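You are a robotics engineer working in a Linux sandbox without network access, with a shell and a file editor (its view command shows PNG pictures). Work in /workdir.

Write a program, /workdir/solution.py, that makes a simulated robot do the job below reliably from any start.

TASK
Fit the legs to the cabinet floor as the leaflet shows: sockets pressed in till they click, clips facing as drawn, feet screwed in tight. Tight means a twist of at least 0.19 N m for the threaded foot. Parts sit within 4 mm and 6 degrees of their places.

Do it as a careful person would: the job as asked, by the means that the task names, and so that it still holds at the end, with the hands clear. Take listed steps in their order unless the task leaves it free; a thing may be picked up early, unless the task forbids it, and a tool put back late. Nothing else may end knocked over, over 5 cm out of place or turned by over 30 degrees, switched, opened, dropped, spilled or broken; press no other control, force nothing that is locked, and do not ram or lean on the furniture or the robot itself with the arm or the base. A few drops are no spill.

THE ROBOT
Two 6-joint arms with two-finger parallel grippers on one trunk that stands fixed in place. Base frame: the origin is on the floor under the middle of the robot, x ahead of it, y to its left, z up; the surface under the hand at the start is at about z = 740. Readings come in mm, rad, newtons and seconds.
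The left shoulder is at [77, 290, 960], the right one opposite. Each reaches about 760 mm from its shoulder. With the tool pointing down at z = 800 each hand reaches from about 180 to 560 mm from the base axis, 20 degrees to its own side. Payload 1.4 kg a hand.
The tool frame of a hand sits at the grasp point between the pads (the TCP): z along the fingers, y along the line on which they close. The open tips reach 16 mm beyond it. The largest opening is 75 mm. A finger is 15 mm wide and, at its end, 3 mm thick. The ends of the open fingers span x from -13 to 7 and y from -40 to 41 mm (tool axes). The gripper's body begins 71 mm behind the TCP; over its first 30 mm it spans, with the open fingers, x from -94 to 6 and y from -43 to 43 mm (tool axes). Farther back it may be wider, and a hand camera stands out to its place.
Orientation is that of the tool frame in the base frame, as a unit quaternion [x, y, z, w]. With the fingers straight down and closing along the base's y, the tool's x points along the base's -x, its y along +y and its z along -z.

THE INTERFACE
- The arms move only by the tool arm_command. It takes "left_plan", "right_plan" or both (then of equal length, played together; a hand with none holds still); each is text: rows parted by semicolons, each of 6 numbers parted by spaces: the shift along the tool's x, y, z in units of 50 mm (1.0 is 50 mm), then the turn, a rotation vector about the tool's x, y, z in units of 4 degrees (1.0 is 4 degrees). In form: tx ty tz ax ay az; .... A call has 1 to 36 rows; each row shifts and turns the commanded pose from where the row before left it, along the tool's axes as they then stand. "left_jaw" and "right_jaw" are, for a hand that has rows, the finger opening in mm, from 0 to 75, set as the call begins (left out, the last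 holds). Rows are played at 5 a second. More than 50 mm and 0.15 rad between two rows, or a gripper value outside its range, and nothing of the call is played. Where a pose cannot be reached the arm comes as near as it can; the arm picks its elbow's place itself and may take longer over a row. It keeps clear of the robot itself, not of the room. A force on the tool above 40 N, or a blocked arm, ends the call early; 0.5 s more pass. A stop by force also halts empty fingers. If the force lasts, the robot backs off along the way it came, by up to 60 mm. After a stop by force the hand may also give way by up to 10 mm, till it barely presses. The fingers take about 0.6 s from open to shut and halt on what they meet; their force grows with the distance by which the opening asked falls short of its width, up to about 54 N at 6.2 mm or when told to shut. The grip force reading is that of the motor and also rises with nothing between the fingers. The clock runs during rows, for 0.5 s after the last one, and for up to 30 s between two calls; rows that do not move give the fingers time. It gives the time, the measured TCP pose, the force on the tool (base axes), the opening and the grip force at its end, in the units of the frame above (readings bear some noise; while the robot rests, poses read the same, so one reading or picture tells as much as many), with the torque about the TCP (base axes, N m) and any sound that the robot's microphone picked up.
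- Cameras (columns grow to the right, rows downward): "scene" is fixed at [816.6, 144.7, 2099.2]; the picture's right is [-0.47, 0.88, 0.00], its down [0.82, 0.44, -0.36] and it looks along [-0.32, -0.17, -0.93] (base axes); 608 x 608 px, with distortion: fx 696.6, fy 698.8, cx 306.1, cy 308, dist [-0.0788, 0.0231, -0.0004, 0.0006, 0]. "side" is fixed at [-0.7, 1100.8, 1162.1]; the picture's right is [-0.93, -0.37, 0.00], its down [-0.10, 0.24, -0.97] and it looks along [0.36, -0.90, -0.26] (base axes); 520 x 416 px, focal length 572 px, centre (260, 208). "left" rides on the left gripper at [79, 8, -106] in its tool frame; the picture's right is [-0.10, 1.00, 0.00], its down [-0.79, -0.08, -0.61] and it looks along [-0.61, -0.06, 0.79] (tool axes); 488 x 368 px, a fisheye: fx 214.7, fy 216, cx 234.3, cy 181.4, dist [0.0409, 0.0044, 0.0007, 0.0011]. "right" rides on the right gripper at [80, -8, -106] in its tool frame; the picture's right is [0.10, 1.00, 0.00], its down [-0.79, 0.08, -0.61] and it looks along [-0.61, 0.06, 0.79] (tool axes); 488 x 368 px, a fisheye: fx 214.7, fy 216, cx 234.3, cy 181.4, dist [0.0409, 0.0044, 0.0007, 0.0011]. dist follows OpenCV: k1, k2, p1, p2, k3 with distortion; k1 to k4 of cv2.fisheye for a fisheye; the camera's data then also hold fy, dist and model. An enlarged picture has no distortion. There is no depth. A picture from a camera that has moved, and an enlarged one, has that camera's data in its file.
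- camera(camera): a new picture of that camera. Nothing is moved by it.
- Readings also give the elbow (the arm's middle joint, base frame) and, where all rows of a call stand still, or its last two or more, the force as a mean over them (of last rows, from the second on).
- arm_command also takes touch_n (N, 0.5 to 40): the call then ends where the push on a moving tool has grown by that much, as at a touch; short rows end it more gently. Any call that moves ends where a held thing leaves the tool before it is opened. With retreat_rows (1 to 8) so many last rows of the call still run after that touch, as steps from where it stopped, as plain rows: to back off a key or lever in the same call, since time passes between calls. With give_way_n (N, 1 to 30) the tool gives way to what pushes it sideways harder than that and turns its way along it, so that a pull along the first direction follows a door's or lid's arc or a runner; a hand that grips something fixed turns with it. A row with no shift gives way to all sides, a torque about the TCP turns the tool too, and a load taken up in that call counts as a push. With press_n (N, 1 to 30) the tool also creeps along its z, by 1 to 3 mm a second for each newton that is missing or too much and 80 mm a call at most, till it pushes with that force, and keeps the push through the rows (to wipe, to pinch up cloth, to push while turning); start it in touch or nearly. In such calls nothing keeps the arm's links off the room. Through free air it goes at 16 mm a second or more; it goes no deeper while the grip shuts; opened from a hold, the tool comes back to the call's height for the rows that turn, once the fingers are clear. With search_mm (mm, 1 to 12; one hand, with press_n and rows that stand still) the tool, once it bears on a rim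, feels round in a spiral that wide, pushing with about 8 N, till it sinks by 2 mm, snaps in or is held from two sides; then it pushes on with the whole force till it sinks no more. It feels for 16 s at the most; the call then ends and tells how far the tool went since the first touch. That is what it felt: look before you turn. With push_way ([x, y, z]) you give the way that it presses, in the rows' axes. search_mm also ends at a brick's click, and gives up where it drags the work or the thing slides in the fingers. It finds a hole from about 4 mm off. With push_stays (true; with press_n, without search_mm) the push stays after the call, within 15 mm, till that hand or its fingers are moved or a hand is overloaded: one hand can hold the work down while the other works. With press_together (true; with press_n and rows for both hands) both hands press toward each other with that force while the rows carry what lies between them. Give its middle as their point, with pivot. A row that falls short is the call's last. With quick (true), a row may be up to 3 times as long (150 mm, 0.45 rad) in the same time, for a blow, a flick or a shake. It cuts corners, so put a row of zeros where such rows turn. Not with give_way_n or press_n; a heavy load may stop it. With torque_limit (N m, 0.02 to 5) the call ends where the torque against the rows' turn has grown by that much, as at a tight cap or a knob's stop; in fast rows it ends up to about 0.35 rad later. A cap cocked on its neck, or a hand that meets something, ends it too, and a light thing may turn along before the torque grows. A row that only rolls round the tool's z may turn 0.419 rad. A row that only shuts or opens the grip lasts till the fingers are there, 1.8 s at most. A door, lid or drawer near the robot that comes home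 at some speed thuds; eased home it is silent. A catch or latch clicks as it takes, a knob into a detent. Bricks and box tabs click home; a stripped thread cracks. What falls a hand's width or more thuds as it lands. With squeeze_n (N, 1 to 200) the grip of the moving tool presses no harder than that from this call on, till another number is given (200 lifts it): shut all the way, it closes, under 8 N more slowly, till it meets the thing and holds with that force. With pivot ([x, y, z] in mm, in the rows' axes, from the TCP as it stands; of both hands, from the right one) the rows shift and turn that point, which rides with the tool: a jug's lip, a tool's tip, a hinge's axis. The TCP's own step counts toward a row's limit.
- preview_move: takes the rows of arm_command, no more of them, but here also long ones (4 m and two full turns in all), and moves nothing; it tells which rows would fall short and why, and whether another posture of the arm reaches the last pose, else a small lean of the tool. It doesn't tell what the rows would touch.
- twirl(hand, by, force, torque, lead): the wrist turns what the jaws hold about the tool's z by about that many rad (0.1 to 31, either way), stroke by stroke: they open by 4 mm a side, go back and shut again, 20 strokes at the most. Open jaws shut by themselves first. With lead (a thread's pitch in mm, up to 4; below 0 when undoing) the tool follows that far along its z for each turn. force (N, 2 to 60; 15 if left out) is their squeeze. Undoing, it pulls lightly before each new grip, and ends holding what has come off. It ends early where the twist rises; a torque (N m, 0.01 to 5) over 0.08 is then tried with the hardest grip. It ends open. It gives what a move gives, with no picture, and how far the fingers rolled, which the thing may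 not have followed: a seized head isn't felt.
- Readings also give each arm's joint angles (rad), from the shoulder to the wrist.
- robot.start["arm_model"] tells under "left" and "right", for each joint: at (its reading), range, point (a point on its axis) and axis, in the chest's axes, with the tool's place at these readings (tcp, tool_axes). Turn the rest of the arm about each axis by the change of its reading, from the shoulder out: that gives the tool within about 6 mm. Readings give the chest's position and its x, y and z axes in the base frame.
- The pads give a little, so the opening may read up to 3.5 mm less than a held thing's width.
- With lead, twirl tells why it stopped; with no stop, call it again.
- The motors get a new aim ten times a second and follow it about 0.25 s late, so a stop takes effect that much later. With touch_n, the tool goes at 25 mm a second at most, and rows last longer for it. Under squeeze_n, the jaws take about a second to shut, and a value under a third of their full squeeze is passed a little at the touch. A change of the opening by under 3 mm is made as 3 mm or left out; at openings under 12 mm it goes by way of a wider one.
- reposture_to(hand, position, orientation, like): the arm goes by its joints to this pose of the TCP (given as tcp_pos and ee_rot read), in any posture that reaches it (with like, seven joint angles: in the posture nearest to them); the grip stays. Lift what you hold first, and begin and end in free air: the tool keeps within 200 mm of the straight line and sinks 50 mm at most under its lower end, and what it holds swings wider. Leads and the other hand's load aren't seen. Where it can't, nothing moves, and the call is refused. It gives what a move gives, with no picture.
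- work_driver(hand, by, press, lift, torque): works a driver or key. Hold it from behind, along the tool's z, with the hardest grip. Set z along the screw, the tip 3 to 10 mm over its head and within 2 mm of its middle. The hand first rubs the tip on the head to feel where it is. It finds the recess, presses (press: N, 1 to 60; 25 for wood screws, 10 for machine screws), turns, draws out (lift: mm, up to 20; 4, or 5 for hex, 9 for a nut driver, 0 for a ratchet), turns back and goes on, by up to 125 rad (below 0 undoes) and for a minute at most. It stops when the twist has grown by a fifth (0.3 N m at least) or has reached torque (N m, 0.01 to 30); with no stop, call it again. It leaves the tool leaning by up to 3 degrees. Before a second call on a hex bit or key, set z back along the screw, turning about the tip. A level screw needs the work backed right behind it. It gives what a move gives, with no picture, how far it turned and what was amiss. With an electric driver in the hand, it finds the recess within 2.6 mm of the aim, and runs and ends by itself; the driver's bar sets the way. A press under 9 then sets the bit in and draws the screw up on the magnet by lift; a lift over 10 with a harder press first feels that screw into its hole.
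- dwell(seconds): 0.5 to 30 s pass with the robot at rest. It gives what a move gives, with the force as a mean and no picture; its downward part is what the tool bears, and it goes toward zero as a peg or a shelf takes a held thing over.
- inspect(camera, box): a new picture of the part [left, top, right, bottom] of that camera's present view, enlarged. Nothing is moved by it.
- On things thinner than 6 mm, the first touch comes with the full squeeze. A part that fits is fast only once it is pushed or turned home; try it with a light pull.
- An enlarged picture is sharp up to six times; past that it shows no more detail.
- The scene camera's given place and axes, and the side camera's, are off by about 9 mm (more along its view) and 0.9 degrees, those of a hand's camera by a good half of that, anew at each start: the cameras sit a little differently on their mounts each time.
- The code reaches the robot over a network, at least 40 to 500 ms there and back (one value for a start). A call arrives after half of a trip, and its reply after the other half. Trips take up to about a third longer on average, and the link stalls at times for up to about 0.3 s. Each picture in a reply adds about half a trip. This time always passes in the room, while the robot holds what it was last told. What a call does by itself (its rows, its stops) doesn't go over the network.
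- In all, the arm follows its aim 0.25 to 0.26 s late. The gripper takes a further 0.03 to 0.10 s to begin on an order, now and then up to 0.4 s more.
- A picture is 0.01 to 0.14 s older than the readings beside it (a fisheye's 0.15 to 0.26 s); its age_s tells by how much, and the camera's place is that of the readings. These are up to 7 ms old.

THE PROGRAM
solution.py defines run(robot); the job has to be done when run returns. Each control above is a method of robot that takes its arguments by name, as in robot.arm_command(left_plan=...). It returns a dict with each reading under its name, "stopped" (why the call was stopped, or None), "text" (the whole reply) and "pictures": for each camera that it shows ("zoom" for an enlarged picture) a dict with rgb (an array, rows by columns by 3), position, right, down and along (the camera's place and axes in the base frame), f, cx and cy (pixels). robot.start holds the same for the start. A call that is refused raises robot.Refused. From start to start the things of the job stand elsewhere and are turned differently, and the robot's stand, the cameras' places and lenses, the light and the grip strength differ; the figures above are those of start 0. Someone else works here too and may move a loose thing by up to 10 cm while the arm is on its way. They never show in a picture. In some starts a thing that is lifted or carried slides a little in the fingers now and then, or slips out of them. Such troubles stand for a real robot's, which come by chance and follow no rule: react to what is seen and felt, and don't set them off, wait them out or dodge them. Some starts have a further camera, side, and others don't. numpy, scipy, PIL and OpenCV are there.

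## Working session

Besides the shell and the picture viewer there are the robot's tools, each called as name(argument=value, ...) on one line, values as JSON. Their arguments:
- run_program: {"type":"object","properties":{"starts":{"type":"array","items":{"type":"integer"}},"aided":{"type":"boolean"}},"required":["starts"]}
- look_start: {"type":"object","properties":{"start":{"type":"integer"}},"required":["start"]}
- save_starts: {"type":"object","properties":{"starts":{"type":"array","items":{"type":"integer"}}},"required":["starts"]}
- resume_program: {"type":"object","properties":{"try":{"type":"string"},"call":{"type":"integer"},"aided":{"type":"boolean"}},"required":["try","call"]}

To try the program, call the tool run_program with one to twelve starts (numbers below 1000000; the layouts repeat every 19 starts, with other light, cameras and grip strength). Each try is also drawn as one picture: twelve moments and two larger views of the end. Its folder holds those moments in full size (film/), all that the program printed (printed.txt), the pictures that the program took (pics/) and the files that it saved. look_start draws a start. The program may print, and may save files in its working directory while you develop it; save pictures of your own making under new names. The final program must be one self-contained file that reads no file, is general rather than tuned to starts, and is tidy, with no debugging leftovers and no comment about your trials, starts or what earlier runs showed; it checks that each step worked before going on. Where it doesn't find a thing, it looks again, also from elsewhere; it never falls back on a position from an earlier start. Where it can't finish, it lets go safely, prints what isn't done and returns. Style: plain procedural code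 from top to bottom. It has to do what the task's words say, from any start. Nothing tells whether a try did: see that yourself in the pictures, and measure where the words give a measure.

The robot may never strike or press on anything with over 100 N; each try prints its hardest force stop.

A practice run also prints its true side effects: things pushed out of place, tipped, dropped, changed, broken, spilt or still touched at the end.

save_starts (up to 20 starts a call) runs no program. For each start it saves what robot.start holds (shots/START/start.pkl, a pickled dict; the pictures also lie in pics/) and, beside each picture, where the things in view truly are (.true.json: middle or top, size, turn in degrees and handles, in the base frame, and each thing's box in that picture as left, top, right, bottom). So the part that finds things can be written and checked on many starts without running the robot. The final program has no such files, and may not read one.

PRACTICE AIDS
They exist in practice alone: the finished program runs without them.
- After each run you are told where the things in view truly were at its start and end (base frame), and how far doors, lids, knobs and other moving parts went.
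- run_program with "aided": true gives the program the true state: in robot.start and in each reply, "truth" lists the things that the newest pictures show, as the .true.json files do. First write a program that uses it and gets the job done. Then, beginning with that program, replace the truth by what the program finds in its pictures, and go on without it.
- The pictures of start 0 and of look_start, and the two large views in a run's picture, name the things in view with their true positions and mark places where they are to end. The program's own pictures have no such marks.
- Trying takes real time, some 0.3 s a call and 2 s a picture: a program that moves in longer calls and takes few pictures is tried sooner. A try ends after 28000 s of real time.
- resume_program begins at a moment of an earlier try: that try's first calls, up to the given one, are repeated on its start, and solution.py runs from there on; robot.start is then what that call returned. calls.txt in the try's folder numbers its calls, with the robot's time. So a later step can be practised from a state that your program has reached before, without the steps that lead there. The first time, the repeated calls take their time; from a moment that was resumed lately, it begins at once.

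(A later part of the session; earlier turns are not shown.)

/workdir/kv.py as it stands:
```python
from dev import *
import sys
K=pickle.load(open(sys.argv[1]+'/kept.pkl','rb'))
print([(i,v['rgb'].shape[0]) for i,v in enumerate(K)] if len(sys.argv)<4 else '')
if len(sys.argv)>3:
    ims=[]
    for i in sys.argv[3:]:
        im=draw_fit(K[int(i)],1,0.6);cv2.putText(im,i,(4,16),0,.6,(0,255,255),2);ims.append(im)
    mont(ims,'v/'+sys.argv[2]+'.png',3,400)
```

```bash
cd /workdir && head -30 runs/021_start6/printed.txt | cut -c1-200| sed 's/array//g'; python3 kv.py runs/021_start6 k5 1 5 6 8 15 17
```

```text
clip [ -50. -361.  759.] -84.0
  look 339/471 (0.2 0.8 0.2 | -0.1 -0.1 0.0) (0.0 0.6 0.1 | -0.1 -0.0 0.0)
  settle 1.9 [ 1.  2. -2.  5.  1. -2.]
  settle 1.1 [ 1.  2. -4. -2.  5. -5.]
down #9 t251.9 [ -38.8 -359.8  770.1] F [-0.26, -0.22, 2.42] Q [0.0, 0.09, -0.09] w 56.1 g 0.1  []
shut #11 t254.9 [ -38.4 -359.5  769.7] F [-2.11, 0.5, 3.47] Q [0.0, 0.06, -0.06] w 40.6 g 21.5  []
up #13 t259.5 [ -35.3 -360.5  920.2] F [-0.6, -0.8, -3.6] Q [-0.12, 0.0, -0.09] w 40.6 g 21.3  []
  look 232/275 (1.4 1.2 -1.1 | 0.2 -0.2 -0.2) (0.5 0.4 -0.2 | 0.0 0.0 -0.1)
  settle 2.0 [-5.  4.  1.  2.  2.  4.]
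  settle 0.2 [ 2.  1. -0.  1. -5.  1.]
  look 226/268 (1.0 -0.5 -0.9 | 0.1 -0.2 0.1) (0.2 -0.8 -0.2 | 0.0 -0.0 0.1)
   est [  76.47 -161.06  892.23] clip (([  73., -161.,  894.]), 1, -89.0, [886.0, 901.0]) tube (([  85., -159.,  827.]), 0, -86.0)
hover #21 t268.7 [  86.  -160.7  902.9] F [-0.68, 0.39, 2.16] Q [0.03, 0.02, 0.07] w 40.6 g 20.9  []
down 5 #22 t271.7 [  85.8 -159.3  893.2] F [-0.04, -0.28, 1.96] Q [-0.09, 0.04, 0.02] w 40.6 g 21.7  []
   est [  76.25 -159.62  882.55] clip (([  74., -160.,  884.]), 0, -89.0, [877.0, 891.0]) tube (([  85., -159.,  826.]), 0, -86.0)
down 12 #24 t273.8 [  86.  -159.3  885.6] F [0.12, 0.2, 2.25] Q [0.08, 0.08, 0.0] w 40.6 g 21.6  []
   est [  76.43 -159.65  874.97] clip (([  74., -160.,  876.]), 0, -89.0, [869.0, 883.0]) tube (([  85., -159.,  826.]), 0, -86.0)
down 30 #26 t276.2 [  86.2 -159.7  868.2] F [0.5, -0.89, 2.39] Q [0.03, 0.05, 0.09] w 40.6 g 21.4  []
   est [  76.63 -160.    857.48] clip (([  74., -160.,  859.]), 0, -89.0, [851.0, 866.0]) tube (([  86., -159.,  827.]), 0, -86.0)
down 52 #28 t278.7 [  85.4 -159.8  845.6] F [0.15, 0.45, 2.33] Q [-0.04, 0.06, 0.04] w 40.3 g 21.3  []
   est [  75.88 -160.1   834.92] clip (([  73., -160.,  836.]), 0, -89.0, [829.0, 843.0]) tube (([  86., -159.,  827.]), 0, -86.0)
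open #31 t281.0 [  85.6 -159.6  845.3] F [0.49, 0.43, 2.21] Q [-0.08, 0.06, 0.03] w 52.5 g 0.1  []
   est [  76.08 -159.85  834.69] clip (([  70., -160.,  808.]), 11, -88.0, [797.0, 820.0]) tube (([  85., -159.,  826.]), 0, -86.0)
   est [  76.14 -160.17  909.62] clip (([  70., -160.,  808.]), 11, -88.0, [797.0, 820.0]) tube (([  85., -159.,  826.]), 0, -86.0)
  look 231/275 (1.3 0.5 -0.2 | 0.2 -0.2 -0.0) (0.3 0.1 0.4 | 0.0 0.0 -0.0)
clip [-133. -360.  759.] -92.0
  look 154/182 (-0.5 0.3 0.9 | -0.3 -0.2 0.1) (-0.6 0.6 0.5 | -0.1 -0.0 0.1)
  settle 0.6 [-1. -1. -3. -4.  0.  2.]
down #44 t298.1 [-121.4 -360.2  770.4] F [0.72, 0.56, 2.29] Q [-0.02, 0.03, -0.07] w 56.4 g 0.0  []
shut #46 t301.4 [-122.5 -359.3  768.4] F [-0.73, 1.66, 2.58] Q [-0.09, 0.06, -0.02] w 40.9 g 20.6  []
```

View /workdir/v/k5.png

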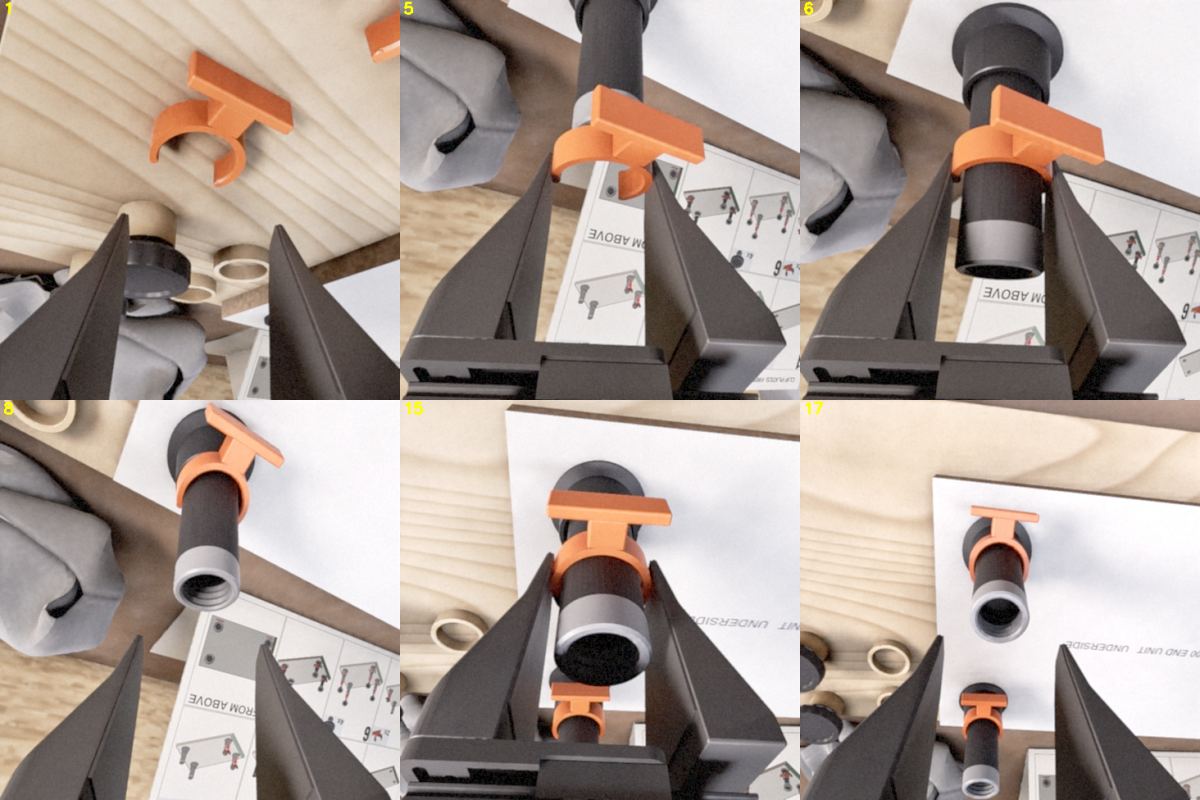

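```bash
cd /workdir && ls -la . src && wc -l src/*.py xcommon.py
```

```text
.:
total 252
drwxr-xr-x  9 agent agent  4096 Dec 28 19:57 .
drwxr-xr-x 22 root  root   4096 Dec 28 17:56 ..
-rw-r--r--  1 agent agent   916 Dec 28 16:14 an1.py
-rw-r--r--  1 agent agent   676 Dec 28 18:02 an10.py
-rw-r--r--  1 agent agent  1817 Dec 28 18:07 an11.py
-rw-r--r--  1 agent agent  1792 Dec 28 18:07 an12.py
-rw-r--r--  1 agent agent   633 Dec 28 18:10 an13.py
-rw-r--r--  1 agent agent   972 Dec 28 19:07 an14.py
-rw-r--r--  1 agent agent  3013 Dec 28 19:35 an15.py
-rw-r--r--  1 agent agent  2031 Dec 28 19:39 an16.py
-rw-r--r--  1 agent agent  1541 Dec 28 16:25 an2.py
-rw-r--r--  1 agent agent   904 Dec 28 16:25 an3.py
-rw-r--r--  1 agent agent   923 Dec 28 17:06 an4.py
-rw-r--r--  1 agent agent  1104 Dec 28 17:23 an5.py
-rw-r--r--  1 agent agent  1102 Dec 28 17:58 an6.py
-rw-r--r--  1 agent agent  2176 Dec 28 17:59 an7.py
-rw-r--r--  1 agent agent  2342 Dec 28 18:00 an8.py
-rw-r--r--  1 agent agent  1142 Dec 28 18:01 an9.py
-rw-r--r--  1 agent agent   616 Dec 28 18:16 build.py
-rw-r--r--  1 agent agent 32086 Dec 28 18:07 cal.pkl
-rw-r--r--  1 agent agent  1430 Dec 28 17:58 dev.py
-rw-r--r--  1 agent agent   597 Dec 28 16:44 exp_common.py
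-rw-r--r--  1 agent agent   359 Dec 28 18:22 kv.py
-rw-r--r--  1 agent agent   825 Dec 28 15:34 mont.py
-rw-r--r--  1 agent agent  6575 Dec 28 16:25 old_locate.py
drwxr-xr-x  2 agent agent  4096 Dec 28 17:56 pics
drwxr-xr-x 20 agent agent  4096 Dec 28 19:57 runs
drwxr-xr-x 40 agent agent  4096 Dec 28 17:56 shots
-rw-r--r--  1 agent agent 35765 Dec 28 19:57 solution.py
drwxr-xr-x  2 agent agent  4096 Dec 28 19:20 src
drwxr-xr-x  2 agent agent  4096 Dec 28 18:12 src_old_ctx2
drwxr-xr-x  3 agent agent  4096 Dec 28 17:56 start0
-rw-r--r--  1 agent agent   485 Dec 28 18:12 t1.py
-rw-r--r--  1 agent agent   401 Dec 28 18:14 t2.py
-rw-r--r--  1 agent agent   748 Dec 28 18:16 t3.py
-rw-r--r--  1 agent agent   530 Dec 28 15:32 tr.py
drwxr-xr-x  2 agent agent  4096 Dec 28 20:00 v
-rw-r--r--  1 agent agent  2088 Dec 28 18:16 x1.py
-rw-r--r--  1 agent agent  2359 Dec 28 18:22 x2.py
-rw-r--r--  1 agent agent  2163 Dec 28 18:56 x3.py
-rw-r--r--  1 agent agent  1133 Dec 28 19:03 x4.py
-rw-r--r--  1 agent agent  1083 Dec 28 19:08 x5.py
-rw-r--r--  1 agent agent  1077 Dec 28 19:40 x6.py
-rw-r--r--  1 agent agent  1777 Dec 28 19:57 x7.py
-rw-r--r--  1 agent agent  2750 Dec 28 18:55 xcommon.py

src:
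total 56
drwxr-xr-x 2 agent agent 4096 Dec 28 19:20 .
drwxr-xr-x 9 agent agent 4096 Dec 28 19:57 ..
-rw-r--r-- 1 agent agent 3456 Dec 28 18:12 a_kin.py
-rw-r--r-- 1 agent agent 2404 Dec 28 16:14 b_cam.py
-rw-r--r-- 1 agent agent  442 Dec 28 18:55 b_dev.py
-rw-r--r-- 1 agent agent 6526 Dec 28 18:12 c_fit.py
-rw-r--r-- 1 agent agent 3283 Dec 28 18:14 d_shapes.py
-rw-r--r-- 1 agent agent 3064 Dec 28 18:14 e_locate.py
-rw-r--r-- 1 agent agent 4712 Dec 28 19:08 f_arm.py
-rw-r--r-- 1 agent agent 4192 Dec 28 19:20 g_move.py
-rw-r--r-- 1 agent agent 3159 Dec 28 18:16 h_look.py
   80 src/a_kin.py
   56 src/b_cam.py
    6 src/b_dev.py
  128 src/c_fit.py
   59 src/d_shapes.py
   49 src/e_locate.py
   83 src/f_arm.py
   82 src/g_move.py
   59 src/h_look.py
   51 xcommon.py
  653 total
```

```bash
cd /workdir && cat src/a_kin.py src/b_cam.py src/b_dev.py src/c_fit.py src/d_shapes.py
```

```text
import cv2
import numpy as np
from scipy.spatial.transform import Rotation as Rot

UP = np.array([0.0, 0.0, 1.0])

def frame(R=np.eye(3), p=(0, 0, 0)):
    T = np.zeros(np.broadcast_shapes(np.shape(R)[:-2], np.shape(p)[:-1]) + (4, 4))
    T[..., :3, :3] = R
    T[..., :3, 3] = p
    T[..., 3, 3] = 1
    return T

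def turn(v):
    v = np.array(v, float)
    return Rot.from_rotvec(v.reshape(-1, 3)).as_matrix().reshape(v.shape + (3,))

def turn_of(R):
    return Rot.from_matrix(np.reshape(R, (-1, 3, 3))).as_rotvec().reshape(np.shape(R)[:-1])

def unit(v):
    return v / (np.linalg.norm(v, axis=-1, keepdims=True) + 1e-12)

def moved(T, P):
    P = np.asarray(P, float)
    return P @ np.swapaxes(T[..., :3, :3], -1, -2) + (T[..., None, :3, 3] if P.ndim > 1 else T[..., :3, 3])

def nudge(x):
    return frame(turn(x[..., 3:]), x[..., :3])

def gap(A, B):
    """The nudge, in A's axes, that takes frame A to frame B."""
    D = np.linalg.inv(A) @ B
    return np.concatenate([D[..., :3, 3], turn_of(D[..., :3, :3])], -1)

def raised(T, by):
    return frame(p=np.multiply.outer(by, UP)) @ T

def read_chain(start, hand):
    model = start["arm_model"][hand]
    used = [i for i, a in enumerate(model["axis"]) if np.linalg.norm(a) > 0.5]
    origin = np.round(np.array(start["chest position"], float))
    axis, point = unit(np.array(model["axis"], float)[used]), np.array(model["point"])[used] + origin
    twist = np.zeros((6, 4, 4))
    twist[:, :3, :3] = np.cross(np.eye(3), axis[:, None])
    twist[:, :3, 3] = np.cross(point, axis)
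    axes = Rot.from_matrix(np.array(model["tool_axes"], float).T).as_matrix()
    return {"used": used, "at": np.array(model["at"])[used], "range": np.array(model["range"])[used],
            "point": point, "axis": axis, "twist": twist, "tool": frame(axes, np.array(model["tcp"]) + origin)}

def skeleton(chain, q):
    """The tool's pose, and the axis of each joint with a point on it."""
    d = (q - chain["at"])[..., None, None]
    links = np.eye(4) + np.sin(d) * chain["twist"] + (1 - np.cos(d)) * (chain["twist"] @ chain["twist"])
    for i in range(1, 6):
        links[..., i, :, :] = links[..., i - 1, :, :] @ links[..., i, :, :]
    axes = (links[..., :3, :3] @ chain["axis"][..., None])[..., 0]
    points = (links[..., :3, :3] @ chain["point"][..., None])[..., 0] + links[..., :3, 3]
    return links[..., 5, :, :] @ chain["tool"], axes, points

def forward(chain, q):
    """The tool's pose and its Jacobian in the base's axes."""
    T, axes, points = skeleton(chain, q)
    return T, np.swapaxes(np.concatenate([np.cross(axes, T[..., None, :3, 3] - points), axes], -1), -1, -2)

def inverse(chain, goal, q, margin=0.0):
    """Joint angles near q for one pose or many, and by how many mm each misses."""
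    q = np.broadcast_to(q, goal.shape[:-2] + (6,))
    for _ in range(25):
        T, J = forward(chain, q)
        miss = np.concatenate([goal[..., :3, 3] - T[..., :3, 3],
                               300 * turn_of(goal[..., :3, :3] @ np.swapaxes(T[..., :3, :3], -1, -2))], -1)
        if np.abs(miss).max() < 1e-3:
            break
        J[..., 3:, :] *= 300
        Jt = np.swapaxes(J, -1, -2)
        d = np.linalg.solve(Jt @ J + 9 * np.eye(6), Jt @ miss[..., None])[..., 0]
        d *= np.minimum(1, 0.5 / (np.abs(d).max(-1, keepdims=True) + 1e-12))
        q = np.clip(q + d, chain["range"][:, 0] + margin, chain["range"][:, 1] - margin)
    return q, np.linalg.norm(miss, axis=-1)

def view_of(picture):
    R = np.array([picture["right"], picture["down"], picture["along"]], float).T
    f = float(picture["f"])
    return {"rgb": np.asarray(picture["rgb"]), "T": frame(Rot.from_matrix(R).as_matrix(), picture["position"]),
            "f": np.array([f, picture.get("fy") or f], float), "c": np.array([picture["cx"], picture["cy"]], float) - 0.5,
            "model": picture.get("model"), "dist": picture.get("dist")}

def to_pixels(view, P):
    """Points in the camera's own axes -> pixels."""
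    x, y, z = P[..., 0], P[..., 1], P[..., 2]
    if view["model"] == "fisheye":
        k = view["dist"]
        r = np.hypot(x, y) + 1e-9
        t = np.arctan2(r, z)
        t2 = t * t
        s = t * (1 + t2 * (k[0] + t2 * (k[1] + t2 * (k[2] + t2 * k[3])))) / r
        x, y = x * s, y * s
    else:
        z = np.maximum(z, 1.0)
        x, y = x / z, y / z
        if view["dist"] is not None:
            k1, k2, p1, p2, k3 = view["dist"]
            r2 = np.minimum(x * x + y * y, 2.0)
            s = 1 + r2 * (k1 + r2 * (k2 + r2 * k3))
            x, y = x * s + 2 * p1 * x * y + p2 * (r2 + 2 * x * x), y * s + p1 * (r2 + 2 * y * y) + 2 * p2 * x * y
    return np.stack([x, y], -1) * view["f"] + view["c"]

def project(view, P):
    return to_pixels(view, (np.asarray(P, float) - view["T"][:3, 3]) @ view["T"][:3, :3])

def rays(view, uv):
    """Pixels -> unit directions in the base frame."""
    xy = (np.asarray(uv, float) - view["c"]) / view["f"]
    if view["model"] == "fisheye":
        k = view["dist"]
        r = np.linalg.norm(xy, axis=-1, keepdims=True) + 1e-9
        t = r.copy()
        for _ in range(12):
            t2 = t * t
            t = r / (1 + t2 * (k[0] + t2 * (k[1] + t2 * (k[2] + t2 * k[3]))))
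        d = np.concatenate([xy / r * np.sin(t), np.cos(t)], -1)
    else:
        d = np.concatenate([xy, np.ones_like(xy[..., :1])], -1)
        for _ in range(8 if view["dist"] is not None else 0):
            d[..., :2] += (uv - to_pixels(view, d)) / view["f"]
        d /= np.linalg.norm(d, axis=-1, keepdims=True)
    return d @ view["T"][:3, :3].T

def on_level(view, uv, z):
    d, o = rays(view, uv), view["T"][:3, 3]
    return o + d * ((z - o[2]) / np.minimum(d[..., 2:], -1e-3))

def sample(image, uv):
    uv = np.asarray(uv, np.float32)
    return cv2.remap(image, uv[..., 0], uv[..., 1], cv2.INTER_LINEAR, borderMode=cv2.BORDER_REPLICATE)
import pickle, time  #DEV
np.set_printoptions(suppress=True, precision=2, linewidth=200)  #DEV
KEPT = []  #DEV
def keep(view): KEPT.append(view)  #DEV
def show(x): return "(%.1f %.1f %.1f | %.1f %.1f %.1f)" % (*x[:3], *np.degrees(x[3:]))  #DEV
def notes(r): return [l for l in r["text"].split("\n") if not l.startswith(("left_", "right_", "clock", "chest")) and "joints allow" not in l and not l.startswith(("stops so", "stopped in"))]  #DEV

BLUE, GREY, ORANGE, DARK = range(4)

def layers(view):
    """Images in which the floor, the board, a clip and a black part stand above what lies round them."""
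    if "layers" not in view:
        v = np.log(cv2.GaussianBlur(view["rgb"].astype(np.float32), (0, 0), 0.6) + 60)
        view["layers"] = np.dstack([v[..., 2], v[..., 1], v[..., 0] - v[..., 1], -v[..., 0]])
    return view["layers"]

def in_sight(view, uv, margin=3):
    h, w = view["rgb"].shape[:2]
    ok = (uv[..., 0] > margin) & (uv[..., 0] < w - 1 - margin) & (uv[..., 1] > margin) & (uv[..., 1] < h - 1 - margin)
    if view["model"] == "fisheye":
        ok &= np.linalg.norm((uv - view["c"]) / view["f"], axis=-1) < 1.13
    if "hidden" in view:
        ij = np.clip(np.round(uv), 0, [w - 1, h - 1]).astype(int)
        ok &= view["hidden"][ij[..., 1], ij[..., 0]] == 0
    return ok

def hull_order(V, eye):
    """Indices of a convex piece's corners that form its outline as seen from eye."""
    d = V - eye
    z = unit(unit(d).mean(0))
    x = unit(np.cross(z, np.eye(3)[np.abs(z).argmin()]))
    flat = np.stack([d @ x, d @ np.cross(z, x)], 1) / np.maximum(d @ z, 1e-3)[:, None]
    return cv2.convexHull((1000 * flat).astype(np.float32), returnPoints=False)[:, 0]

def sight_planes(V, eye):
    """Outline corners of a convex piece, and the outward normals of the planes from eye through its outline."""
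    ring = V[hull_order(V, eye)]
    n = unit(np.cross(ring - eye, np.roll(ring, -1, 0) - eye))
    return ring, n * -np.sign(n @ (V.mean(0) - eye))[:, None]

def outline(pieces, eye, layer, step=1.5):
    """Edge points of the silhouette of several convex pieces: places, outward ways, layers."""
    cones = [sight_planes(V, eye) for V in pieces]
    points, ways = [], []
    for i, (ring, n) in enumerate(cones):
        side = np.roll(ring, -1, 0) - ring
        seen = np.linalg.norm(np.cross(side, unit(ring - eye)), axis=1) + 1e-9
        ends = np.cumsum(seen)
        at = np.arange(step / 2, ends[-1], step)
        k = np.searchsorted(ends, at)
        P = ring[k] + side[k] * (1 - (ends[k] - at) / seen[k])[:, None]
        free = np.ones(len(P), bool)
        for j, (_, m) in enumerate(cones):
            if j != i:
                free &= ((P + 0.6 * n[k] - eye) @ m.T).max(1) > 0
        points.append(P[free])
        ways.append(n[k][free])
    P = np.vstack(points)
    return P, np.vstack(ways), np.full(len(P), layer)

def paint(view, pieces, T=np.eye(4), grow=0):
    """Mask of the pixels that convex pieces cover."""
    mask = np.zeros(view["rgb"].shape[:2], np.uint8)
    for V in pieces:
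        V = moved(T, V)
        if view["model"] != "fisheye" and ((V - view["T"][:3, 3]) @ view["T"][:3, 2]).max() < 5:
            continue
        ring = V[hull_order(V, view["T"][:3, 3])]
        t = np.arange(12 if len(ring) < 12 else 3)[None, :, None] / (12 if len(ring) < 12 else 3)
        P = ring[:, None] + t * (np.roll(ring, -1, 0) - ring)[:, None]
        uv = np.clip(project(view, P.reshape(-1, 3)), -8000, 8000)
        cv2.fillPoly(mask, [np.round(8 * uv).astype(np.int32)], 1, shift=3)
    return cv2.dilate(mask, cv2.getStructuringElement(cv2.MORPH_ELLIPSE, (2 * grow + 1,) * 2)) if grow else mask

def edge_pixels(view, P, way):
    """Pixels of edge points, the edges' normals in the picture, and pixels along these per mm of the points."""
    uv = project(view, P)
    G = np.stack([project(view, P + e) - uv for e in 0.01 * np.eye(3)], 2) / 0.01
    t = np.einsum("nij,nj->ni", G, np.cross(way, P - view["T"][:3, 3]))
    n = unit(np.stack([t[:, 1], -t[:, 0]], 1))
    n *= np.sign(np.einsum("ni,nij,nj->n", n, G, way))[:, None]
    return uv, n, np.einsum("ni,nij->nj", n, G)

def find_drops(image, layer, uv, n, reach, least):
    """Along each normal, the offset and height of the best step down within reach."""
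    steps = np.arange(-reach - 1.5, reach + 1.51, 0.5)
    t = np.stack([n[:, 1], -n[:, 0]], 1)
    at = uv[:, None] + steps[None, :, None] * n[:, None]
    rows = np.arange(len(uv))
    line = sum(sample(image, at + k * t[:, None])[rows, :, layer] for k in (-1, 0, 1)) / 3
    drop = line[:, :-4] - line[:, 4:]
    a, b, c = drop[:, :-2], drop[:, 1:-1], drop[:, 2:]
    merit = np.where((b >= a) & (b > c) & (b > least), np.abs(b) ** 0.7, 0) / (1 + (steps[3:-3] / reach) ** 2)
    i = merit.argmax(1)
    sign = np.where(layer == DARK, -1, 1)[:, None]
    near = sign * np.exp(sign * line[rows[:, None], i[:, None] + np.arange(7)])
    slope = np.maximum(near[:, :-1] - near[:, 1:], 0) ** 2 + 1e-12
    offset = steps[i + 3] + slope @ np.linspace(-1.25, 1.25, 6) / slope.sum(1)
    return offset, np.where(merit[rows, i] > 0, b[rows, i], 0)

def fit_edges(views, edges_of, place, doubt, reaches, x=None):
    """Fits the pose place(x) of a shape to the pictures, with x drawn toward 0 by its doubt.

    edges_of(eye) gives the shape's edges in its own frame; reaches are the search widths in pixels of each round.
    Gives x, the number of edge points matched, the number in sight, and the information matrix of x.
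    """
    doubt = np.asarray(doubt, float)
    x = np.zeros(len(doubt)) if x is None else np.array(x, float)
    prior = np.diag(1 / doubt ** 2)
    for reach in reaches:
        T = place(x)
        slopes = [(place(x + e) - T) / e.sum() for e in np.diag(1e-3 * doubt)]
        found = []
        for view in views:
            P, way, layer = edges_of(moved(np.linalg.inv(T), view["T"][:3, 3]))
            uv, n, G = edge_pixels(view, moved(T, P), way @ T[:3, :3].T)
            ok = in_sight(view, uv)
            if ok.any():
                offset, height = find_drops(layers(view), layer[ok], uv[ok], n[ok], reach, 0.06)
                J = np.stack([np.sum(G[ok] * moved(S, P[ok]), 1) for S in slopes], 1)
                found.append(np.column_stack([offset, height, J]))
                view["fit"] = (uv[ok], n[ok], offset, height)  #DEV
        if not found:
            return x, 0, 0, prior
        found = np.vstack(found)
        offset, height, J = found[:, 0], found[:, 1], found[:, 2:]
        scale = max(0.45 * reach, 0.9)
        d = np.zeros(len(x))
        for s in (2 * scale, 1.4 * scale, scale, scale):
            w = np.minimum(height / 0.2, 1) * np.maximum(0, 1 - ((offset - J @ d) / s) ** 2) ** 2 / scale ** 2
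            H = J.T @ (J * w[:, None]) + prior
            d = np.linalg.solve(H, J.T @ (w * offset) - prior @ x)
        x = x + d
    return x, int(np.sum((height > 0) & (np.abs(offset - J @ d) < scale))), len(offset), H

TABLE_Z, BOARD_Z, FLOOR_Z = 740.0, 752.0, 770.0
FLOOR_X, FLOOR_Y, GREEN = 132.0, 210.0, 18.0
BOARD = (-175.0, 144.5, -440.0, 440.0)
HOLE_X, HOLE_Y, HOLE_R = 85.0, 160.0, 17.5
HOLES = [(HOLE_X, HOLE_Y), (HOLE_X, -HOLE_Y), (-HOLE_X, HOLE_Y), (-HOLE_X, -HOLE_Y)]

def drum(r, z0, z1, n=32, top=None):
    t = np.arange(n) * 2 * np.pi / n
    return np.array([(s * np.cos(a), s * np.sin(a), z) for z, s in ((z0, r), (z1, top or r)) for a in t])

def block(x0, x1, y0, y1, z0, z1):
    return np.array([(x, y, z) for x in (x0, x1) for y in (y0, y1) for z in (z0, z1)], float)

def ring_piece(a0, a1):
    return np.array([(r * np.cos(a), r * np.sin(a), z) for a in np.radians([a0, a1]) for r in (16.6, 20.2) for z in (0, 14)])

# A part's frame lies at the middle of its underside, with z along its axis; a clip's plate faces its x.
SHAPES = {"socket": [drum(17, 0, 11), drum(28, 11, 14.5), drum(21.2, 14.5, 41, top=20.3)],
          "tube": [drum(16, 0, 105)],
          "foot": [drum(11, 0, 31), drum(27.7, 31, 44)],
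          "clip": [ring_piece(a, a + 18.1) for a in np.arange(14) * 18.1 - 126.7]
                  + [block(18, 30, -6.5, 6.5, 0, 14), block(29.5, 34, -22, 22, 0, 14)]}
FINGER = [(14, -5.7, 6.5, 2.4), (-16, -29, 10, 5.5), (-54, -50, 12, 25)]
SHELF = (-80.0, 160.0, -430.0, 430.0, 800.0, 850.0)

def finger_pieces(opening):
    """Both fingers in the tool frame, from sections of (z, back x, front x, thickness)."""
    rings = [[(x, opening / 2 + y, z) for x in (back, front) for y in (0, thick)] for z, back, front, thick in FINGER]
    return [np.array(a + b) * [1, side, 1] for side in (-1, 1) for a, b in zip(rings, rings[1:])]

def hand_pieces(opening):
    wide = opening / 2 + 26
    return finger_pieces(opening) + [block(-70, 12, side * opening / 2, side * wide, -68, -54) for side in (-1, 1)] + [
        block(-70, 11, -wide, wide, -68, -58), block(-94, 6, -43, 43, -101, -68), drum(30, -200, -90, 12) - [44, 0, 0]]

def bench_edges(eye, open_holes):
    """Edges of the floor and its board that eye can see, in the floor's frame: places, outward ways, layers."""
    parts = []
    def line(a, b, z, way, layer, step):
        n = int(np.hypot(b[0] - a[0], b[1] - a[1]) / step)
        P = np.linspace([*a, z], [*b, z], n + 2)[1:-1]
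        parts.append(np.column_stack([P, np.tile([*way, 0, layer], (n, 1))]))
    white = FLOOR_Y - GREEN
    for s in (-1, 1):
        line((s * FLOOR_X, -FLOOR_Y), (s * FLOOR_X, white), FLOOR_Z, (s, 0), BLUE, 5)
    line((-FLOOR_X, -FLOOR_Y), (FLOOR_X, -FLOOR_Y), FLOOR_Z, (0, -1), BLUE, 4)
    line((-FLOOR_X, white), (FLOOR_X, white), FLOOR_Z, (0, 1), BLUE, 4)
    x0, x1, y0, y1 = BOARD
    for a, b, way in (((x0, y0), (x0, y1), (-1, 0)), ((x1, y0), (x1, y1), (1, 0)),
                      ((x0, y0), (x1, y0), (0, -1)), ((x0, y1), (x1, y1), (0, 1))):
        line(a, b, BOARD_Z, way, GREY, 6)
    for x, y in open_holes:
        way = drum(1, 0, 0, 24)[:24]
        parts.append(np.column_stack([HOLE_R * way + [x, y, FLOOR_Z], -way, np.full(24, BLUE)]))
    E = np.vstack(parts)
    through = E[:, :2] + (eye[:2] - E[:, :2]) * (FLOOR_Z + 2 - BOARD_Z) / (eye[2] - BOARD_Z)
    E = E[(E[:, 2] > BOARD_Z) | np.any(np.abs(through) > [FLOOR_X + 2, FLOOR_Y + 2], 1)]
    return E[:, :3], E[:, 3:6], E[:, 6].astype(int)
```

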